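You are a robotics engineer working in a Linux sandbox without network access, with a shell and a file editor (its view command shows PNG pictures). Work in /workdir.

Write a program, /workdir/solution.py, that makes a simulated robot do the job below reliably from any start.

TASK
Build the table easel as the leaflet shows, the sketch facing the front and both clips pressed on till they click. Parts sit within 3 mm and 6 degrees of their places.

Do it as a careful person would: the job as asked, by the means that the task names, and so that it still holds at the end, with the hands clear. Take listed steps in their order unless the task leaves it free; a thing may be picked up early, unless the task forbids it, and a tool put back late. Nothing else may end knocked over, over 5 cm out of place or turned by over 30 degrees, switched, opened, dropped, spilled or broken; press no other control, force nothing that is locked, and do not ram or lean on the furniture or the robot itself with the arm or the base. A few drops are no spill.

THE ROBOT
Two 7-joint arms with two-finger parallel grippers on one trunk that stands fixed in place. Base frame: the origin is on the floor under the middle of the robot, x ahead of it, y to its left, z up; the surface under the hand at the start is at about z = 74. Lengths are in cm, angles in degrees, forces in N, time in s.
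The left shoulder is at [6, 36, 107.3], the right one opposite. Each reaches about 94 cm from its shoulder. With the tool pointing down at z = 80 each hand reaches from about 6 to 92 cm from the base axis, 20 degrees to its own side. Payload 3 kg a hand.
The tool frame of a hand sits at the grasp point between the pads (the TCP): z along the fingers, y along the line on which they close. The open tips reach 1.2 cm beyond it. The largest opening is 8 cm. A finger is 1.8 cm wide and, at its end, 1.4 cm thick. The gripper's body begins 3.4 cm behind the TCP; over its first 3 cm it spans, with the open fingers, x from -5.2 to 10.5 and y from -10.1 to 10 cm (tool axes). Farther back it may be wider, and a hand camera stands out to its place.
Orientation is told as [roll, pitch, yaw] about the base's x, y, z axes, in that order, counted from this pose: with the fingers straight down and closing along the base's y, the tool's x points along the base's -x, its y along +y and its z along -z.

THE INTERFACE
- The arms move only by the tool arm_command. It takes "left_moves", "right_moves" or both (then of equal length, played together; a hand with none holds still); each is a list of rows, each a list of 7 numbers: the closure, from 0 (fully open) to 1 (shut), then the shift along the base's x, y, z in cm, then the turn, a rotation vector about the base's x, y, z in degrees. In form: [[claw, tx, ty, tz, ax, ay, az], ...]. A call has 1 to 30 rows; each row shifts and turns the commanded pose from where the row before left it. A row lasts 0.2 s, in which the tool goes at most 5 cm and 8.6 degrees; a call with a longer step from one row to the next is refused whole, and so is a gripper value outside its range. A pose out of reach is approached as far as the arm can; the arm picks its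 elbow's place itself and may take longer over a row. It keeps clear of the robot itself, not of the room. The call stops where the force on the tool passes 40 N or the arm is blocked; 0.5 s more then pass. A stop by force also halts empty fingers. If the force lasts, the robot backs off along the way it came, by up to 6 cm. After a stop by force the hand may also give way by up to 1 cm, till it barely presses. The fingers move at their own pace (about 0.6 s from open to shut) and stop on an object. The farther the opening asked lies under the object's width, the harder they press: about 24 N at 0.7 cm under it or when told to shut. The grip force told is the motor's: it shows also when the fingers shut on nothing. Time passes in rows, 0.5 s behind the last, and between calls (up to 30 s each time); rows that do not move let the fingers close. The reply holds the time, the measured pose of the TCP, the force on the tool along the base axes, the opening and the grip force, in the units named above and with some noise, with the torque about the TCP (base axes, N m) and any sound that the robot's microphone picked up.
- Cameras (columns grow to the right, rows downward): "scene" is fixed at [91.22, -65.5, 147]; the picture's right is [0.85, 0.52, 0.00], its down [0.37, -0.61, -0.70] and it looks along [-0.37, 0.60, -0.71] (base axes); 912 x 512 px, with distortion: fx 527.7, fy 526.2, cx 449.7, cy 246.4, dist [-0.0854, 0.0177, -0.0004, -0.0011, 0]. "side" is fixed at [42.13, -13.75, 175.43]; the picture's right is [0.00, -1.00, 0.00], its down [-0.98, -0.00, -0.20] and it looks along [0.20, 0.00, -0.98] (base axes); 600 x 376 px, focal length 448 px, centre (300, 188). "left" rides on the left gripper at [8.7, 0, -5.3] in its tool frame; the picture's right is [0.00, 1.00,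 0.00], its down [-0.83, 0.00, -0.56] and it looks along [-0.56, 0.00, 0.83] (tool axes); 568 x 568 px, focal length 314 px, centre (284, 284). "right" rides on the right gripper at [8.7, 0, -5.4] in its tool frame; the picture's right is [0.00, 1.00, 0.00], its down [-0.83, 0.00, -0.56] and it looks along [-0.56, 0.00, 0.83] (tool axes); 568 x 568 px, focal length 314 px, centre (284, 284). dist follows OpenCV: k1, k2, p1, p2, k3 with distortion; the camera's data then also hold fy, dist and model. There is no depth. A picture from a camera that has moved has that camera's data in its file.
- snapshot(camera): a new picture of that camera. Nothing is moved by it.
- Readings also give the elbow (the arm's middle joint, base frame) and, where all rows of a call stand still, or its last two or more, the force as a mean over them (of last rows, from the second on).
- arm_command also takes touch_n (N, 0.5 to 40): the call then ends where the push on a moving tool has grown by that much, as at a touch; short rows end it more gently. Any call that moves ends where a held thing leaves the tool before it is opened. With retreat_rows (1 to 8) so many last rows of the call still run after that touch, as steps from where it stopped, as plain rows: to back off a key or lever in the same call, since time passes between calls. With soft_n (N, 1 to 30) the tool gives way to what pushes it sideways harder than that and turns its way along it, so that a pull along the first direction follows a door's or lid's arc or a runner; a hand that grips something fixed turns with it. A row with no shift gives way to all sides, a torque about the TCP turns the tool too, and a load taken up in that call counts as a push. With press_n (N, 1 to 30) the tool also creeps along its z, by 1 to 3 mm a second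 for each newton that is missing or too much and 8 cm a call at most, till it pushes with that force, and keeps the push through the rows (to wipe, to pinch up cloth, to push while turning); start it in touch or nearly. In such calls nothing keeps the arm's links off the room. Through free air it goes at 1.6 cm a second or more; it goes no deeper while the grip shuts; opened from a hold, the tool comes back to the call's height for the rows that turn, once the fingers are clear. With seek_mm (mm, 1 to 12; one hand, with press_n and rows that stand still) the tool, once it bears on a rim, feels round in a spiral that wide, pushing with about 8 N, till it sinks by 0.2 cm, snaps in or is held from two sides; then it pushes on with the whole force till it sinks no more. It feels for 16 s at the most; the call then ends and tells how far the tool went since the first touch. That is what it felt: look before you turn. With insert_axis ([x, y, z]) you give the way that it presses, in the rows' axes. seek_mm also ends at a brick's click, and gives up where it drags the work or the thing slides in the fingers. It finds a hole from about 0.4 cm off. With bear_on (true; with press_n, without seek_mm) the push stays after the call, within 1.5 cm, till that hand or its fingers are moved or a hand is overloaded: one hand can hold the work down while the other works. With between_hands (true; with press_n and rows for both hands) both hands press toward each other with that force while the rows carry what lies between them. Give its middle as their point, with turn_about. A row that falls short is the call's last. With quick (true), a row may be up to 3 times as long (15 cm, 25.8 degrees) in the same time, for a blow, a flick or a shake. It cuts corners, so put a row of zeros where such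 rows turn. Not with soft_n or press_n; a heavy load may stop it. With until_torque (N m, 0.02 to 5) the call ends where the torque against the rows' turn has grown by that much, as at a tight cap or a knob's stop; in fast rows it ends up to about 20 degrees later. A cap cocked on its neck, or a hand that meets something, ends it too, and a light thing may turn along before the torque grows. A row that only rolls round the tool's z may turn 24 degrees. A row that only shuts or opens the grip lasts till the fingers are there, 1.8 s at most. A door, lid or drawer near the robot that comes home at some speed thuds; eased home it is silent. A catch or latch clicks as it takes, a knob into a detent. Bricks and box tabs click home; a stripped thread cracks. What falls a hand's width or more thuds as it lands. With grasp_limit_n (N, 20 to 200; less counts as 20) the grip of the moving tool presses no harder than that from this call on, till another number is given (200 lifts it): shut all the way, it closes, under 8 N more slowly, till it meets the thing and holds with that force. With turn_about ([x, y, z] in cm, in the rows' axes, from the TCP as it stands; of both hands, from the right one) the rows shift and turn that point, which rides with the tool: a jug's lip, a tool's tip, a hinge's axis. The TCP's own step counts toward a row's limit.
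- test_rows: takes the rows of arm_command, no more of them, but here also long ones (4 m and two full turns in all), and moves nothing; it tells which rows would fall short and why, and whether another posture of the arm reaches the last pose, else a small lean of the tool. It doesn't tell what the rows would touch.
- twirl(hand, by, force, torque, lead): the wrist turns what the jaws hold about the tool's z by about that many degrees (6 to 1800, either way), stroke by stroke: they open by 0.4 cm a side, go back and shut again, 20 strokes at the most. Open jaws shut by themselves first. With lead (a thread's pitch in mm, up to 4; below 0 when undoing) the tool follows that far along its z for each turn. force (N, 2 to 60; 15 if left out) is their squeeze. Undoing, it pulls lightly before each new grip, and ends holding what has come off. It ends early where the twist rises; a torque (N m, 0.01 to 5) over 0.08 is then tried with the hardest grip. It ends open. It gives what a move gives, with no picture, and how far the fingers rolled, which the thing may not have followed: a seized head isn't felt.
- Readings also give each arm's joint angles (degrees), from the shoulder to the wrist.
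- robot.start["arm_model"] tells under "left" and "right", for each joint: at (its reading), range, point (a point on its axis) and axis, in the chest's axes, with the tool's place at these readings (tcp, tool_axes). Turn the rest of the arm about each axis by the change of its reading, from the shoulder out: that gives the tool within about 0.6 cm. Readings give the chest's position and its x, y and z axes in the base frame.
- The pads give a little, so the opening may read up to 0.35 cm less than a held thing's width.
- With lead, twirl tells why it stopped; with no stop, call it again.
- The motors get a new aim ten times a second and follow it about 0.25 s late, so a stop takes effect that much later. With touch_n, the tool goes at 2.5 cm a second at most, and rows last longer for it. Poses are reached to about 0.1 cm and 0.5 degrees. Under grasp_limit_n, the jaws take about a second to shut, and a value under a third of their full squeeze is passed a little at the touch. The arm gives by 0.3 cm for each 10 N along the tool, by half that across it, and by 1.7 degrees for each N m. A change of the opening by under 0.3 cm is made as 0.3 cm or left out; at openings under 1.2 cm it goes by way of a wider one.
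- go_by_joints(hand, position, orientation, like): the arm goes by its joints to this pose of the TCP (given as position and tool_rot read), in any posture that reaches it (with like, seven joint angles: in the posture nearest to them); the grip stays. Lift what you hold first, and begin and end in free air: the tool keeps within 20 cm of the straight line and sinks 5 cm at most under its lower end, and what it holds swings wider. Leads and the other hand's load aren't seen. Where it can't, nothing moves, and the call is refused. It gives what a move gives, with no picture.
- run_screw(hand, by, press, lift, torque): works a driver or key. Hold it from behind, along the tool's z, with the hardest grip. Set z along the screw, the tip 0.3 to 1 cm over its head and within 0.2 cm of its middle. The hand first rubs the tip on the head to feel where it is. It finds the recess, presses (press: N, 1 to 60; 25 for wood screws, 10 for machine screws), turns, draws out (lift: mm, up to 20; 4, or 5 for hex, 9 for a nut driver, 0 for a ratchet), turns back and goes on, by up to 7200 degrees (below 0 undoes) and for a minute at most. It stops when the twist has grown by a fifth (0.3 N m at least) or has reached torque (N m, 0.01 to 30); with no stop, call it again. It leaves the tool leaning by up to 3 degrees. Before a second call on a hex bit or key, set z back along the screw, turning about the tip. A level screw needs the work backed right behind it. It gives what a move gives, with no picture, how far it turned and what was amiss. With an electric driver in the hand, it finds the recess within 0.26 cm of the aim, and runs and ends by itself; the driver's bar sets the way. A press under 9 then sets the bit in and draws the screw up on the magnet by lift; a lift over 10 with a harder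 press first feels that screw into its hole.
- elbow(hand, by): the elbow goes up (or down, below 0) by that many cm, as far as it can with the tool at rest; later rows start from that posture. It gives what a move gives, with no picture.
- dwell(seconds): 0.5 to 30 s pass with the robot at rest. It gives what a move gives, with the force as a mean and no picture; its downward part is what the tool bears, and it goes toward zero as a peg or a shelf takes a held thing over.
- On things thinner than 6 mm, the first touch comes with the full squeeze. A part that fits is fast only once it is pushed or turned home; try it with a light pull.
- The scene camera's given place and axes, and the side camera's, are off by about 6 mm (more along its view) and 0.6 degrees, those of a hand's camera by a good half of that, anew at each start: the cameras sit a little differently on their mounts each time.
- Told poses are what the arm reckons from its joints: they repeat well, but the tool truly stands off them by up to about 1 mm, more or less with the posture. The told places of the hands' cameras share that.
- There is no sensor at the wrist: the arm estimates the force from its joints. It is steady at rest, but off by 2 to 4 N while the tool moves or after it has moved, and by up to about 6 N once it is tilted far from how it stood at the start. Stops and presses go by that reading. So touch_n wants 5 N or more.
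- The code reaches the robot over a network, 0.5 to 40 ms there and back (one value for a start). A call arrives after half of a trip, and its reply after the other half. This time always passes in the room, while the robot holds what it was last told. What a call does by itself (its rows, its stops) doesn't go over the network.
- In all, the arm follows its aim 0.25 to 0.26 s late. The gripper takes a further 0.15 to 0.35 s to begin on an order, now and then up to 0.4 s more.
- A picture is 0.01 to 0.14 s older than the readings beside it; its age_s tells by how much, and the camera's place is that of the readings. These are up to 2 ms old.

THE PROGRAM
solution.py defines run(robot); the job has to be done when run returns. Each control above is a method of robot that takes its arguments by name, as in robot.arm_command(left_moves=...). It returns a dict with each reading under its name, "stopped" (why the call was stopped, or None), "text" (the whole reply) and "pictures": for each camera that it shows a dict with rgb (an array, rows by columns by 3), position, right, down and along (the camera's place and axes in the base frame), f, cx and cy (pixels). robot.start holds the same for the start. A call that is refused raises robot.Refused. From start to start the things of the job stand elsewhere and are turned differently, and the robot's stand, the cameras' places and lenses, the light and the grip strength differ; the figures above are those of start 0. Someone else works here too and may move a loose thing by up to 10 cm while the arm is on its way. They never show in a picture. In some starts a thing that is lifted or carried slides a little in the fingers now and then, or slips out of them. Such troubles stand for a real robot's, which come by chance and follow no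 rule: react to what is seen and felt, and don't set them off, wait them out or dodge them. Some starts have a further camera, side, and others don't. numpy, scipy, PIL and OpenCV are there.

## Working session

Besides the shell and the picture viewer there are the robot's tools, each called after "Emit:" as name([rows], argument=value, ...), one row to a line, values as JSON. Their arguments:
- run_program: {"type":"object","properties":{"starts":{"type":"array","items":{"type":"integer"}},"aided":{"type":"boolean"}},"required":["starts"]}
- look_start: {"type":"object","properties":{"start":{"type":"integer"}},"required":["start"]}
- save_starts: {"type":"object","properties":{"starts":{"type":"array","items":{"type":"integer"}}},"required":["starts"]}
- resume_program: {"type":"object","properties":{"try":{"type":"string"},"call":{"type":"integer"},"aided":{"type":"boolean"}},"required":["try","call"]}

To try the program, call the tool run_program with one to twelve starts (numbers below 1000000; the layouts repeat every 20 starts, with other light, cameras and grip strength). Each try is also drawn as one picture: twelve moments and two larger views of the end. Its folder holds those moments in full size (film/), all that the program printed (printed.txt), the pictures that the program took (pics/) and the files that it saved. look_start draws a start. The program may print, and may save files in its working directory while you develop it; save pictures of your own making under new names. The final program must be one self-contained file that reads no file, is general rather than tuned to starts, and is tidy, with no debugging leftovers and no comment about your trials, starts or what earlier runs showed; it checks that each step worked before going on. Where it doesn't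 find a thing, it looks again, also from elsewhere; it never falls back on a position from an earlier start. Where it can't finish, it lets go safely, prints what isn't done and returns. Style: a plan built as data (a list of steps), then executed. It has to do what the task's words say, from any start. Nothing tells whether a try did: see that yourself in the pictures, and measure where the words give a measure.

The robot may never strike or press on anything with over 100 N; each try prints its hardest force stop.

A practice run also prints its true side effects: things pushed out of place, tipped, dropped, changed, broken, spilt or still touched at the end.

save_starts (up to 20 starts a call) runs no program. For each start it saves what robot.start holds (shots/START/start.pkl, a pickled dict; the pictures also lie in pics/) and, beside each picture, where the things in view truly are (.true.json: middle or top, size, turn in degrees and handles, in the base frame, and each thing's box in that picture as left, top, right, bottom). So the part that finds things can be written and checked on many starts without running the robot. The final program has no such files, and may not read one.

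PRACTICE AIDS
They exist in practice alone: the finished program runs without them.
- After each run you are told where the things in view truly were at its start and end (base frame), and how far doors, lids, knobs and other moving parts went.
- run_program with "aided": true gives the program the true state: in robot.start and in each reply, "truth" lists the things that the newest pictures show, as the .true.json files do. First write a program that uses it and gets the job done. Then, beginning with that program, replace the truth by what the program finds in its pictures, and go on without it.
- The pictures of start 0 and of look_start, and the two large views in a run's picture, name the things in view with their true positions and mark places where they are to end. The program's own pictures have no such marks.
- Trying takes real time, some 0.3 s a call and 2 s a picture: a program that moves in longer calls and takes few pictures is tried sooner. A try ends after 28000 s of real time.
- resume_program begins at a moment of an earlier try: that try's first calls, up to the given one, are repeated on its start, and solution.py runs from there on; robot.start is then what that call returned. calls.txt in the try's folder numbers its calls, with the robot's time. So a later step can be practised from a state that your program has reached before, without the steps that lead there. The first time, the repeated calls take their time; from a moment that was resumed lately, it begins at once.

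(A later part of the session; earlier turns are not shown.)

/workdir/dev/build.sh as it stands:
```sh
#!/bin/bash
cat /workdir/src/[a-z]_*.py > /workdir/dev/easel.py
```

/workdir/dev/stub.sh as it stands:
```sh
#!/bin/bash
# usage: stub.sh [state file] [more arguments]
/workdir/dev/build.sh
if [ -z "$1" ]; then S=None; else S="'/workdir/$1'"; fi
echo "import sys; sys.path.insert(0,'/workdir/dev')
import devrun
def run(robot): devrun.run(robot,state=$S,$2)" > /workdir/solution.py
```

```bash
cd /workdir && cat src/j_work.py; cat src/k_plan.py
```

```text
# ---------------------------------------------------------------------------- handling the parts

# Offsets along the easel's x and y that are tried in turn when a part bears on a rim, in steps of its play there.
NUDGES = np.array([(0, 0), (0, 0), (0.8, 0.8), (-0.8, -0.8), (0.8, -0.8), (-0.8, 0.8), (0, 0), (1.6, 0), (0, 1.6),
                   (-1.6, 0), (0, -1.6), (1.6, 1.6), (-1.6, -1.6), (1.6, -1.6), (-1.6, 1.6), (2.7, 2.7), (-2.7, -2.7)])
# How much higher one notch of a bar is held while the other one enters.
TILT = 0.7


class Builder(Bench):
    """Carries out the steps of the plan."""

    def __init__(self, robot):
        super().__init__(robot)
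        self.in_work = None

    def next_step(self):
        """Of two like parts, the one for the farther seat comes first, so that none is carried over the other."""
        peers = [step for step in self.undone() if step.number == self.undone()[0].number]
        parts = self.loose_parts(peers[0].kind)
        if not (parts and self.all_of(BASE)):
            return peers[0]
        return max(peers, key=lambda step: np.linalg.norm(self.seat(step)[:3, 3] - parts[0].middle()))

    def loose_parts(self, kind):
        return [thing for thing in self.all_of(kind) if thing not in self.seated.values()]

    def advance(self, step):
        """Makes the next move of a step: brings its part to the seat, to the other hand or to the table."""
        self.in_work = None
        thing, source, move = self.choose(step)
        self.in_work = thing
        note("way", step.name, move.action, move.hand.name, move.grip.tool[:3, 3], move.grip.width, lean(move.site.tool(move.grip)),
             move.site.frame[:3, 3], move.onward and move.onward.tool[:3, 3])
        try:
            self.carry_out(move, thing, source, step)
        except Trouble:
            thing.setbacks.append(move._replace(site=None))
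            raise

    def carry_out(self, move, thing, source, step):
        self.park(move.hand.partner)
        if move.action == "drag":
            return self.drag(move.hand, thing, move.grip, source, move.site)
        if thing.hand is None:
            self.take(move.hand, thing, move.grip, source)
        if move.action == "hand over":
            self.hand_over(thing, move)
        elif move.action == "set down":
            self.set_down(thing, move)
        else:
            self.put_in(thing, move, step)

    def choose(self, step):
        """The part to use for a step, where it comes from, and its next move."""
        held = [thing for thing in self.things if thing.hand]
        if held and held[0].kind is not step.kind:
            return held[0], None, self.move_aside(held[0])
        parts = held or self.loose_parts(step.kind)
        if not parts:
            raise Trouble(f"the {step.kind.name} is not to be seen")
        seat, out, cases = self.seat(step), self.base.pose[:3, :3] @ step.out, []
        for thing in parts:
            room = self.room(thing)
            source = InHand(thing, room) if held else Site(thing.kind, thing.pose, room, taking=True, setbacks=thing.setbacks)
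            seats = [Site(step.kind, seat @ twin, room, out, step.rims[0].height + 0.5) for twin in step.kind.twins]
            cases.append((thing, source, self.plans(thing, source, seats)))
        for results in zip(*(plans for _, _, plans in cases)):
            found = [(cost + np.linalg.norm(thing.middle() - seat[:3, 3]) / 12, thing, source, move)
                     for (thing, source, _), moves in zip(cases, results) for cost, move in moves]
            if found:
                return min(found, key=lambda entry: entry[0])[1:]
        raise Trouble(f"no grip leads from where the {step.kind.name} is to its seat")

    def plans(self, thing, source, seats):
        """The first moves of ever more roundabout ways from a source to a seat."""
        hands, steady, spots_for = self.hands, thing.kind not in (SIDE, BOARD), functools.partial(self.spots, thing)
        if not thing.hand or failures(thing.setbacks, thing.hand, thing.grip) < 2:
            yield direct(hands, source, seats)
        if steady:
            yield by_way_of(hands, source, seats, np.eye(4), spots_for)
        yield from_hand_to_hand(hands, source, seats)
        yield from_hand_to_hand(hands, source, seats, and_back=True)
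        for way in ways_up(thing.kind, 0) if steady else [np.eye(4)]:
            yield by_way_of(hands, source, seats, way, spots_for)
        if thing.hand:
            yield direct(hands, source, seats)
        yield self.into_the_open(thing, source)
        if not thing.hand:
            yield dragged(hands, source, self.bare)
            weak = Site(thing.kind, thing.pose, source.room, taking=True, firm=False)
            yield from_hand_to_hand(hands, weak, seats) or from_hand_to_hand(hands, weak, seats, and_back=True)

    def into_the_open(self, thing, source):
        """The move that brings a part to a free spot on the table, as nearly upright as its grip allows."""
        for ways in ([np.eye(4)], ways_up(thing.kind, 0), ways_up(thing.kind, -1)):
            found = [entry for way in ways for each in tipped(thing.kind, way)
                     for entry in setting_down(self.hands, source, each, functools.partial(self.spots, thing))]
            if found:
                return [min(found, key=lambda entry: entry[0])]
        return []

    def move_aside(self, thing):
        found = self.into_the_open(thing, InHand(thing, self.room(thing)))
        if not found:
            raise Trouble(f"there is no place to set the {thing.kind.name} down")
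        return found[0][1]

    def finish(self):
        """Sets down what is still held and takes the hands clear."""
        for thing in [thing for thing in self.things if thing.hand]:
            hand = thing.hand
            with contextlib.suppress(Trouble):
                self.set_down(thing, self.move_aside(thing))
            if thing.hand:
                with contextlib.suppress(Trouble):
                    hand.move(shifted(hand.tool, (TABLE - hand.tool[2, 3]) * Z), pace=0.5, touch_n=6)
                hand.open_to(thing.grip.width + 1.5)
                self.forget(thing)
                hand.move(hand.tool @ pose(-8 * Z), pace=1, touch_n=15)
        for hand in self.hands:
            with contextlib.suppress(Trouble):
                self.travel(hand, pose((44, 27 * hand.outward, 114), TOOL_DOWN))

    def recover(self):
        """Gets the hands free after a trouble and finds out how things stand."""
        place = None if self.in_work is None else self.in_work.middle()
        for hand in self.hands:
            hand.stay(2)
            if self.held(hand) and not self.holds(hand):
                self.forget(self.held(hand))
                hand.move(shifted(hand.tool, 4 * Z), pace=1, touch_n=15)
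        if self.in_work and self.in_work.hand and self.in_work in self.things:
            self.review()
        else:
            self.review(place, self.in_work)

    # ---- taking and letting go

    def holds(self, hand):
        return abs(hand.gap - self.held(hand).grip.width) < min(0.45, 0.7 * self.held(hand).grip.width)

    def check_hold(self, hand):
        if not self.holds(hand):
            raise Trouble("the part has slipped out")

    def come_up(self, hand, thing, grip, site, freedom=at_rest):
        """Brings a hand before a part and measures the part from there; gives that pose and the one at the part."""
        approach = inverse(site.tool(grip)) @ site.empty_way(grip)[1][-1]
        hand.closure = 1 - site.gap(grip) / WIDEST
        self.travel(hand, site.tool(grip) @ approach)
        there = self.relocate(thing, hand.look(), freedom, wary=len(thing.setbacks) < 2)
        if not there or apart(thing.kind, thing.pose, site.frame) > 0.6:
            raise Trouble("the part is not where it was")
        goal = thing.pose @ grip.closing
        hand.move(goal @ approach, goal @ pose((0, 0, -3.5)), pace=3)
        return goal @ approach, goal

    def grasp(self, hand, thing, grip, site, freedom=at_rest):
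        before, goal = self.come_up(hand, thing, grip, site, freedom)
        if not hand.move(goal, pace=0.5, touch_n=8, settle=1) and self.relocate(thing, hand.look(), freedom):
            hand.move(thing.pose @ grip.closing, settle=1)
            if grip.rock > 1:
                hand.open_to(grip.width + 0.1)
            hand.open_to(0)
            note("gripped", hand.gap, hand.readings[hand.name + "_grip_force"], hand.force)
            if abs(hand.gap - grip.width) < (0.3 if grip.rock < 1 else 0.45):
                thing.frame, thing.hand, thing.grip = inverse(grip.tool), hand, grip
                return
            hand.open_to(site.gap(grip))
        hand.move(before, pace=1.5)
        raise Trouble("the fingers did not get round the part")

    def drag(self, hand, thing, press, source, site):
        """Slides a part over the table under the fingertips."""
        before, goal = self.come_up(hand, thing, press, source)
        hand.move(goal, pace=1)
        if hand.move(goal @ pose(1.0 * Z), pace=0.15, touch_n=5):
            end = site.tool(press)
            hand.move(shifted(end, Z * (hand.tool - end)[2, 3]), pace=0.3, press_n=7)
            thing.frame = site.frame
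        hand.aim = hand.tool
        hand.move(hand.tool @ inverse(goal) @ before, pace=1.5, settle=1)
        if not self.relocate(thing, hand.look()):
            raise Trouble("the part did not follow the fingers")

    def take(self, hand, thing, grip, site):
        self.grasp(hand, thing, grip, site)
        shift = hand.tool[:3, 3] - site.tool(grip)[:3, 3]
        lifts = [pose(tool[:3, 3] + shift, hand.tool[:3, :3]) for tool in site.loaded_way(grip)[1]]
        hand.move(lifts[0], pace=0.6)
        hand.move(*lifts[1:], pace=3)

    def measure_hold(self, thing, views):
        self.check_hold(thing.hand)
        down = -thing.hand.tool[2, :3] * (1, 0, 1)
        starts = [np.r_[slide * down, 0, np.radians(tip), 0] for slide, tip in (
            (0, 0), (1.1, 0), (2.2, 0), (3.3, 0), (0, 12), (0, -12), (0, 24), (0, -24))]
        return self.refit(thing, views, in_fingers(thing, 0.05, 0.5), *(in_fingers(thing, 0.5, 5, at) for at in starts))

    def let_go(self, hand, grip, site):
        back = inverse(site.tool(grip)) @ site.empty_way(grip)[1][-1]
        start = hand.aim
        hand.open_to(site.gap(grip))
        hand.move(start @ pose((0, 0, -2.5)), pace=0.8)
        hand.move(start @ back, pace=3, settle=1)

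    def set_down(self, thing, move):
        hand, grip, site = move.hand, move.grip, move.site
        self.travel(hand, site.loaded_way(grip)[1][-1])
        self.measure_hold(thing, [hand.look()])
        goal = site.frame @ inverse(thing.frame)
        hand.move(shifted(goal, 1.2 * Z), pace=2)
        hand.move(shifted(goal, -0.2 * Z), pace=0.15, touch_n=6, settle=1)
        thing.hand, thing.frame = None, dropped_flat(thing.kind, site.frame)
        self.let_go(hand, grip, site)
        if not self.relocate(thing, hand.look()):
            raise Trouble("the part did not stay where it was set down")

    def hand_over(self, thing, move):
        giver, taker, grip, site = move.hand, move.hand.partner, move.grip, move.site
        self.travel(giver, site.tool(grip))
        self.measure_hold(thing, [giver.look()])
        thing.pass_to(None)
        try:
            meeting = Site(thing.kind, thing.pose, self.with_arm(site.room.eased(), giver), taking=True)
            if meeting.cost(taker, move.onward, loaded=False) == np.inf:
                raise Trouble("the hands have no room to meet")
            self.grasp(taker, thing, move.onward, meeting, loose)
        except Trouble:
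            thing.pass_to(giver)
            raise
        self.let_go(giver, grip, site)
        self.park(giver)

    # ---- putting in

    def put_in(self, thing, move, step):
        hand = thing.hand
        fitting = Fitting(self, thing, step, move)
        fitting.line_up()
        try:
            fitting.feed()
        except Trouble:
            if not (step.press and hand.clicked):
                if self.holds(hand):
                    fitting.draw_out()
                raise
        if step.press:
            self.pressed_on.add(step.name)
            with contextlib.suppress(Trouble):
                fitting.centre(next(other for other in PLAN if other.kind is BOARD))
        thing.pass_to(None)
        self.let_go(hand, fitting.grip, fitting.site)
        self.check_seat(thing, step, [watcher.look() for watcher in fitting.watchers])

    def check_seat(self, thing, step, views):
        """Makes sure that a part has stayed in its seat after the fingers have left it."""
        self.measure_easel(views)
        seat = self.seat(step)
        support = self.refit(thing, views, in_seat(thing, seat), loose(thing, 0.4, 3))
        note("released", support, to_twist(inverse(seat) @ thing.pose @ nearest_twin(step.kind, thing.pose, seat)) * (1, 1, 1, 57.3, 57.3, 57.3))
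        if support < 0.55 or not self.sits(thing, step):
            raise Trouble("the part is not in its seat")
        self.seated[step.name] = thing


class Fitting:
    """One part on its way into its seat, watched by the hand that holds it and, from the side, by the other."""

    def __init__(self, builder, thing, step, move):
        self.builder, self.thing, self.hand, self.step = builder, thing, thing.hand, step
        self.grip, self.site = move.grip, move.site
        self.twin = nearest_twin(step.kind, builder.seat(step), move.site.frame)
        self.watchers = [self.hand]
        self.seat = self.spread = None

    def measure(self, roughly=False):
        builder, views = self.builder, [watcher.look() for watcher in self.watchers]
        if not builder.measure_easel(views, roughly=roughly):
            raise Trouble("the easel is not where it was")
        builder.measure_hold(self.thing, views)
        builder.measure_easel(views, self.thing)
        self.seat = builder.seat(self.step)
        planned, actual = builder.bearings(self.step)
        along = apply(inverse(builder.base.pose @ self.step.seat), planned)[:, 0]
        self.spread = np.polyfit(along, apply(inverse(self.seat), actual)[:, 0] - along, 1)[0]
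        note("at", self.heights(), self.miss(), 12 * self.spread)

    def miss(self):
        part = self.thing.pose @ inverse(self.twin)
        return np.array([apply(inverse(self.seat) @ part, (x, 0, 0))[:2] - (x * (1 + self.spread), 0) for x in self.step.notches])

    def heights(self, tool=None):
        """How far the part's notches, or its foot, stand above their places."""
        part = (self.hand.tool if tool is None else tool) @ self.thing.frame @ inverse(self.twin)
        feet = np.outer(self.step.notches, X)
        return (apply(part, feet) - apply(self.seat, feet)) @ self.site.out

    def tool_for(self, heights, notch=0.0, nudge=(0, 0)):
        """The tool's pose with the notches at these heights, and the one at x = `notch` just over its bearer."""
        tilt = turn(Y, np.degrees((heights[0] - heights[-1]) / 12))
        aside = self.seat[:3, :2] @ np.add(nudge, (notch * self.spread, 0))
        part = shifted(self.seat @ self.step.entry @ pose(axes=tilt), np.mean(heights) * self.site.out + aside)
        return part @ self.twin @ inverse(self.thing.frame)

    def way_in(self):
        """The poses from the seat outward, planned anew. If that fails by a hair, the plan made before will do."""
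        room = self.builder.room(self.thing).eased()
        site = Site(self.step.kind, self.seat @ self.twin, room, self.site.out, self.site.depth)
        grips_now = InHand(self.thing, room).grips
        grip = next((grip for grip in grips_now if site.cost(self.hand, grip) < np.inf), None)
        if grip:
            self.grip, self.site = grip, site
        elif np.greater(difference(site.tool(grips_now[0]), self.site.tool(self.grip)), (0.4, 3)).any():
            raise Trouble("there is no room for the hand at the seat")
        return self.site.loaded_way(self.grip)[1]

    def line_up(self):
        """Brings the part to just over its seat."""
        self.seat = self.builder.seat(self.step)
        self.builder.travel(self.hand, shifted(self.way_in()[-1], 3 * Z))
        self.measure(roughly=True)
        self.way_in()
        self.post_watcher(self.site.tool(self.grip))
        self.measure(roughly=True)
        way = self.way_in()
        self.hand.move(way[-1], pace=1.5)
        if self.hand.move(*reversed(way), pace=0.5, touch_n=10, settle=1):
            self.hand.move(way[-1], pace=0.5, touch_n=20)
            raise Trouble("something is in the way")

    def post_watcher(self, lowest):
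        """Brings the free hand to where it sees what the holding hand can't: the part's place along the pads."""
        builder, hand, watcher = self.builder, self.hand, self.hand.partner
        posture = hand.chain.solve([lowest], [hand.posture])[0][0]
        room = builder.with_arm(builder.room(), hand).plus(arm_points(hand.chain, posture, lowest, hand.gap))
        hiders = [(thing.kind.solid, thing.pose) for thing in builder.things if thing is not self.thing]
        hiders += [(GRIPPER, lowest), (fingers(round(hand.gap, 1)), lowest)]
        points = apply(shifted(self.seat, self.step.rims[-1].height * self.site.out), self.step.kind.outline[::5])
        watcher.closure = 0.0
        for tool in lookouts(watcher, room, hiders, points, lowest[:3, 0]):
            with contextlib.suppress(Trouble):
                builder.travel(watcher, tool)
                watcher.stay()
                self.watchers.append(watcher)
                note("watcher", apply(inverse(self.seat), (tool @ watcher.mount)[:3, 3]), lean(tool))
                return

    def feed(self):
        """Takes the part past the rims of its seat one by one, and then home."""
        step, tries = self.step, Counter()
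        self.hand.clicked = False
        while not (step.press and self.hand.clicked):
            self.measure()
            ahead = [rim for rim in step.rims for height in self.heights() if height > rim.height - 0.15]
            if tries[0] and self.heights().max() < 0.15 and not step.press:
                break
            if tries[len(ahead)] == (len(NUDGES) if ahead else 4):
                raise Trouble("the part does not go in")
            if ahead:
                self.pass_rim(ahead[0], NUDGES[tries[len(ahead)]] * ahead[0].play + (0, ahead[0].aside))
            else:
                self.push_home()
            tries[len(ahead)] += 1

    def pass_rim(self, rim, nudge):
        """Lowers the part a little way past a rim. A bar is tilted, so as to enter one notch at a time."""
        hand, notches = self.hand, np.array(self.step.notches)
        outside = self.heights() > rim.height - 0.15
        first = np.where(outside, self.heights(self.seat @ self.twin @ self.thing.grip.tool), np.inf).argmin()
        floor = max([other.height + 0.3 for other in self.step.rims if other.height < rim.height], default=0)
        roof = min([other.height - 0.3 for other in self.step.rims if other.height > rim.height], default=np.inf)

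        def tool_at(over):
            height = rim.height + over
            heights = np.where(outside, min(height + TILT, roof), np.clip(height - TILT, floor, rim.height - 0.3))
            heights[first] = height
            return self.tool_for(heights, notches[first], nudge)

        note("rim", rim.height, first, nudge)
        if self.heights()[first] < rim.height + 0.4:
            hand.move(tool_at(0.6), pace=0.3, touch_n=15)
        for over in (0.5, 0.2, -0.35):
            touched = hand.creep(tool_at(over))
            if touched:
                break
        note("down", over, touched, self.heights(), self.miss(), hand.force)

    def push_home(self):
        """Takes the part right down. A rail or the ledge brings the sides upright on the way."""
        hand, level = self.hand, np.ones(len(self.step.notches))
        sway = -self.off_centre(self.step) * (len(level) > 1), 0
        if not hand.creep(self.tool_for(0.25 * level, nudge=sway)):
            hand.creep(self.tool_for(-0.25 * level, nudge=sway), touch_n=9)
        note("home", 0, self.heights(), self.miss(), hand.force, sway)
        for force in self.step.press:
            if not hand.clicked and self.heights().max() < 0.22:
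                hand.stay(12, press_n=force, insert_axis=[float(v) for v in -self.site.out])
                note("pressed", force, hand.clicked, self.heights(), self.miss(), hand.force)
        if self.step.press and not hand.clicked:
            hand.move(self.tool_for((self.step.rims[-1].height + 0.6) * level), pace=0.3)

    def off_centre(self, step):
        """How far a step's part, or else its seat, stands to the right of its place in the plan."""
        there = self.builder.seated[step.name].pose if step.name in self.builder.seated else self.seat
        return (inverse(self.builder.base.pose @ step.seat) @ there)[0, 3]

    def centre(self, step):
        """Pressing can push the board aside: slides it back to the middle by the clip that is now fast on it."""
        self.hand.stay(2)
        self.hand.aim = self.hand.tool
        for _ in range(5):
            self.measure()
            note("centre", self.off_centre(step), self.off_centre(self.step))
            if abs(self.off_centre(step)) < 0.05:
                return
            self.hand.creep(shifted(self.hand.tool, -1.4 * self.off_centre(step) * self.seat[:3, 0]))

    def draw_out(self):
        """Takes the part out of its seat again, held level so that it lifts nothing with it."""
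        level = np.ones(len(self.step.notches))
        for height in (self.heights().max(), self.step.rims[0].height + 1.5):
            self.hand.move(self.tool_for(height * level), pace=0.2, touch_n=15)


# ---------------------------------------------------------------------------- the plan

# number: that of the leaflet's step; seat: the part's pose in the base's frame; notches: where along its length
# it bears; out: the way in which it comes out of its seat; entry: how it is held off its seat while it goes in;
# press: the forces that are tried in turn till it clicks.
Step = namedtuple("Step", "number name kind seat rims notches out entry press", defaults=[(0,), Z, np.eye(4), ()])
# A height over the seat at which the part can catch, its play there along x and y, and how far back it is held.
Rim = namedtuple("Rim", "height play aside", defaults=[0.0])

LEAN = turn(X, -18.6)
BOARD_SEAT = pose((-2.5, -2.66, 5.4), LEAN) @ pose((0, -0.3, 0))
SOCKET_RIMS = [Rim(1.2, (0.06, 0.06))]
# A rail first catches the loose sides' prongs in its notches, and only then drops into theirs.
RAIL_RIMS = [Rim(2.8, (0.06, 0), aside=0.25), Rim(1.4, (0.02, 0.05))]
CLIP_RIMS = [Rim(1.48, (0.03, 0.07)), Rim(0.5, (0.13, 0))]
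PLAN = [
    Step(2, "left side", SIDE, pose((-8.5, 0, 0.8)), SOCKET_RIMS),
    Step(2, "right side", SIDE, pose((3.5, 0, 0.8)), SOCKET_RIMS),
    Step(3, "low rail", RAIL, pose((-2.5, 4.8, 2.6)), RAIL_RIMS, (-6, 6)),
    Step(4, "top rail", RAIL, pose((-2.5, 2.2, 13.0)), RAIL_RIMS, (-6, 6)),
    Step(5, "ledge", LEDGE, pose((-2.5, -3.95, 3.8)), [Rim(0.6, (0.08, 0.08))], (-6, 6)),
    Step(6, "board", BOARD, BOARD_SEAT, [Rim(0.7, (0, 0.1))], entry=pose((0, -0.04, 0), turn(X, 0.7))),
    Step(7, "left clip", CLIP, BOARD_SEAT @ pose((-5.5, 0, 13.52)), CLIP_RIMS, out=LEAN @ Z, press=(18, 30)),
    Step(7, "right clip", CLIP, BOARD_SEAT @ pose((5.5, 0, 13.52)), CLIP_RIMS, out=LEAN @ Z, press=(18, 30)),
    Step(8, "cup", CUP, pose((9.2, 3.0, 0.8)), SOCKET_RIMS),
]
MOST_MOVES = 14


def note(*a):
    pass


def run(robot):
    builder, moves = Builder(robot), Counter()

    def attempt(work, *arguments):
        try:
            work(*arguments)
        except Trouble as trouble:
            print(f"Looking again, because {trouble}.")
            note("TROUBLE", trouble)
            with contextlib.suppress(Trouble):
                builder.recover()

    attempt(builder.survey)
    while builder.undone() and moves[builder.undone()[0].name] < MOST_MOVES:
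        moves[builder.undone()[0].name] += 1
        attempt(builder.advance, builder.next_step())
        if not builder.undone():
            attempt(builder.review)
    builder.finish()
    left = ", ".join(step.name for step in builder.undone())
    print(f"Not done: {left}." if left else "The easel is built.")
```

```bash
cd /workdir && cp -r src tmp/src_v7 && dev/stub.sh && cat solution.py && cat tmp/brief.sh && cat dev/spy.py && cat tmp/ed.py
```

```text
import sys; sys.path.insert(0,'/workdir/dev')
import devrun
def run(robot): devrun.run(robot,state=None,)
#!/bin/bash
# usage: brief.sh NNN
for d in /workdir/runs/$1_start*; do echo "--- $(basename $d)"; python3 - $d/log.txt <<'P'
import sys,re
out=[];cur=None
for l in open(sys.argv[1]):
    w=l.split()
    if len(w)<3 or not w[0].isdigit():
        if re.match(r'\S*(Error|Trouble|Refused)',l): out.append('EXC '+l.strip()[:150])
        continue
    if w[2]=='====': out.append('| '+w[0]+':'+''.join(x[0] for x in w[3:-1])+w[-1][:5])
    elif w[2]=='down': out.append('x' if w[4]=='True' else 'v')
    elif w[2]=='home': out.append('h'+l.split('[')[1].split(']')[0].replace(' ',','))
    elif w[2]=='pressed': out.append('p'+w[3]+w[4][0])
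    elif w[2]=='refit': out.append('r')
    elif w[2]=='TROUBLE': out.append('!'+w[0]+'<'+' '.join(w[3:]).replace('stopped in row','row').replace('; the commanded pose is now the measured one','')[:60]+'>')
    elif w[2]=='heard': out.append('~'+' '.join(w[3:])[:30])
    elif w[2]=='PRINT' and w[3]!='Looking': out.append('** '+' '.join(w[3:]))
    elif w[2]=='real': out.append('END '+w[1]+' real '+w[3])
print(' '.join(out))
P
done
"""Development only: wraps the robot, logs calls and keeps pictures."""
import pickle, numpy as np, time, cv2
class Spy:
    def __init__(s,robot,quiet=False):
        s._r=robot; s.start=robot.start; s.Refused=robot.Refused; s.log=[]; s.n=0; s.last=dict(robot.start); s.tag=''; s.quiet=quiet; s.calls=[]
    def __getattr__(s,name):
        f=getattr(s._r,name)
        def g(**k):
            s.n+=1
            o=f(**k)
            if name=='snapshot':
                p=dict(o['pictures'][k['camera']]); p['rgb']=cv2.imencode('.png',np.asarray(p['rgb']))[1]
                a=k['camera']; p.update(arm=a,tag=f'{s.n} {s.tag}',truth=o.get('truth'),gap=s.last.get(a+'_finger_gap'),call=s.n); s.log.append(p)
            else:
                s.last.update(o)
            s.calls.append((s.n,name,k,{a:b for a,b in o.items() if a!='pictures'}))
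            return o
        return g
    def save(s):
        pickle.dump(dict(start={k:v for k,v in s.start.items() if k!='pictures'},start_pics={h:{k:v for k,v in s.start['pictures'][h].items() if k!='rgb'} for h in s.start['pictures']},pics=s.log,calls=s.calls),open('spy.pkl','wb'))
def sub(f,a,b,n=1):
    p='/workdir/src/'+[x for x in __import__('os').listdir('/workdir/src') if x.startswith(f+'_')][0]
    s=open(p).read()
    assert s.count(a)>=1,(f,a[:60])
    assert n!=1 or s.count(a)==1,(f,'many',a[:60])
    open(p,'w').write(s.replace(a,b))
def between(f,a,b,new):
    p='/workdir/src/'+[x for x in __import__('os').listdir('/workdir/src') if x.startswith(f+'_')][0]
    s=open(p).read()
    assert s.count(a)==1,(f,a[:60],s.count(a))
    i=s.index(a); j=len(s) if b is None else s.index(b,i+1)
    open(p,'w').write(s[:i]+new+s[j:])
```

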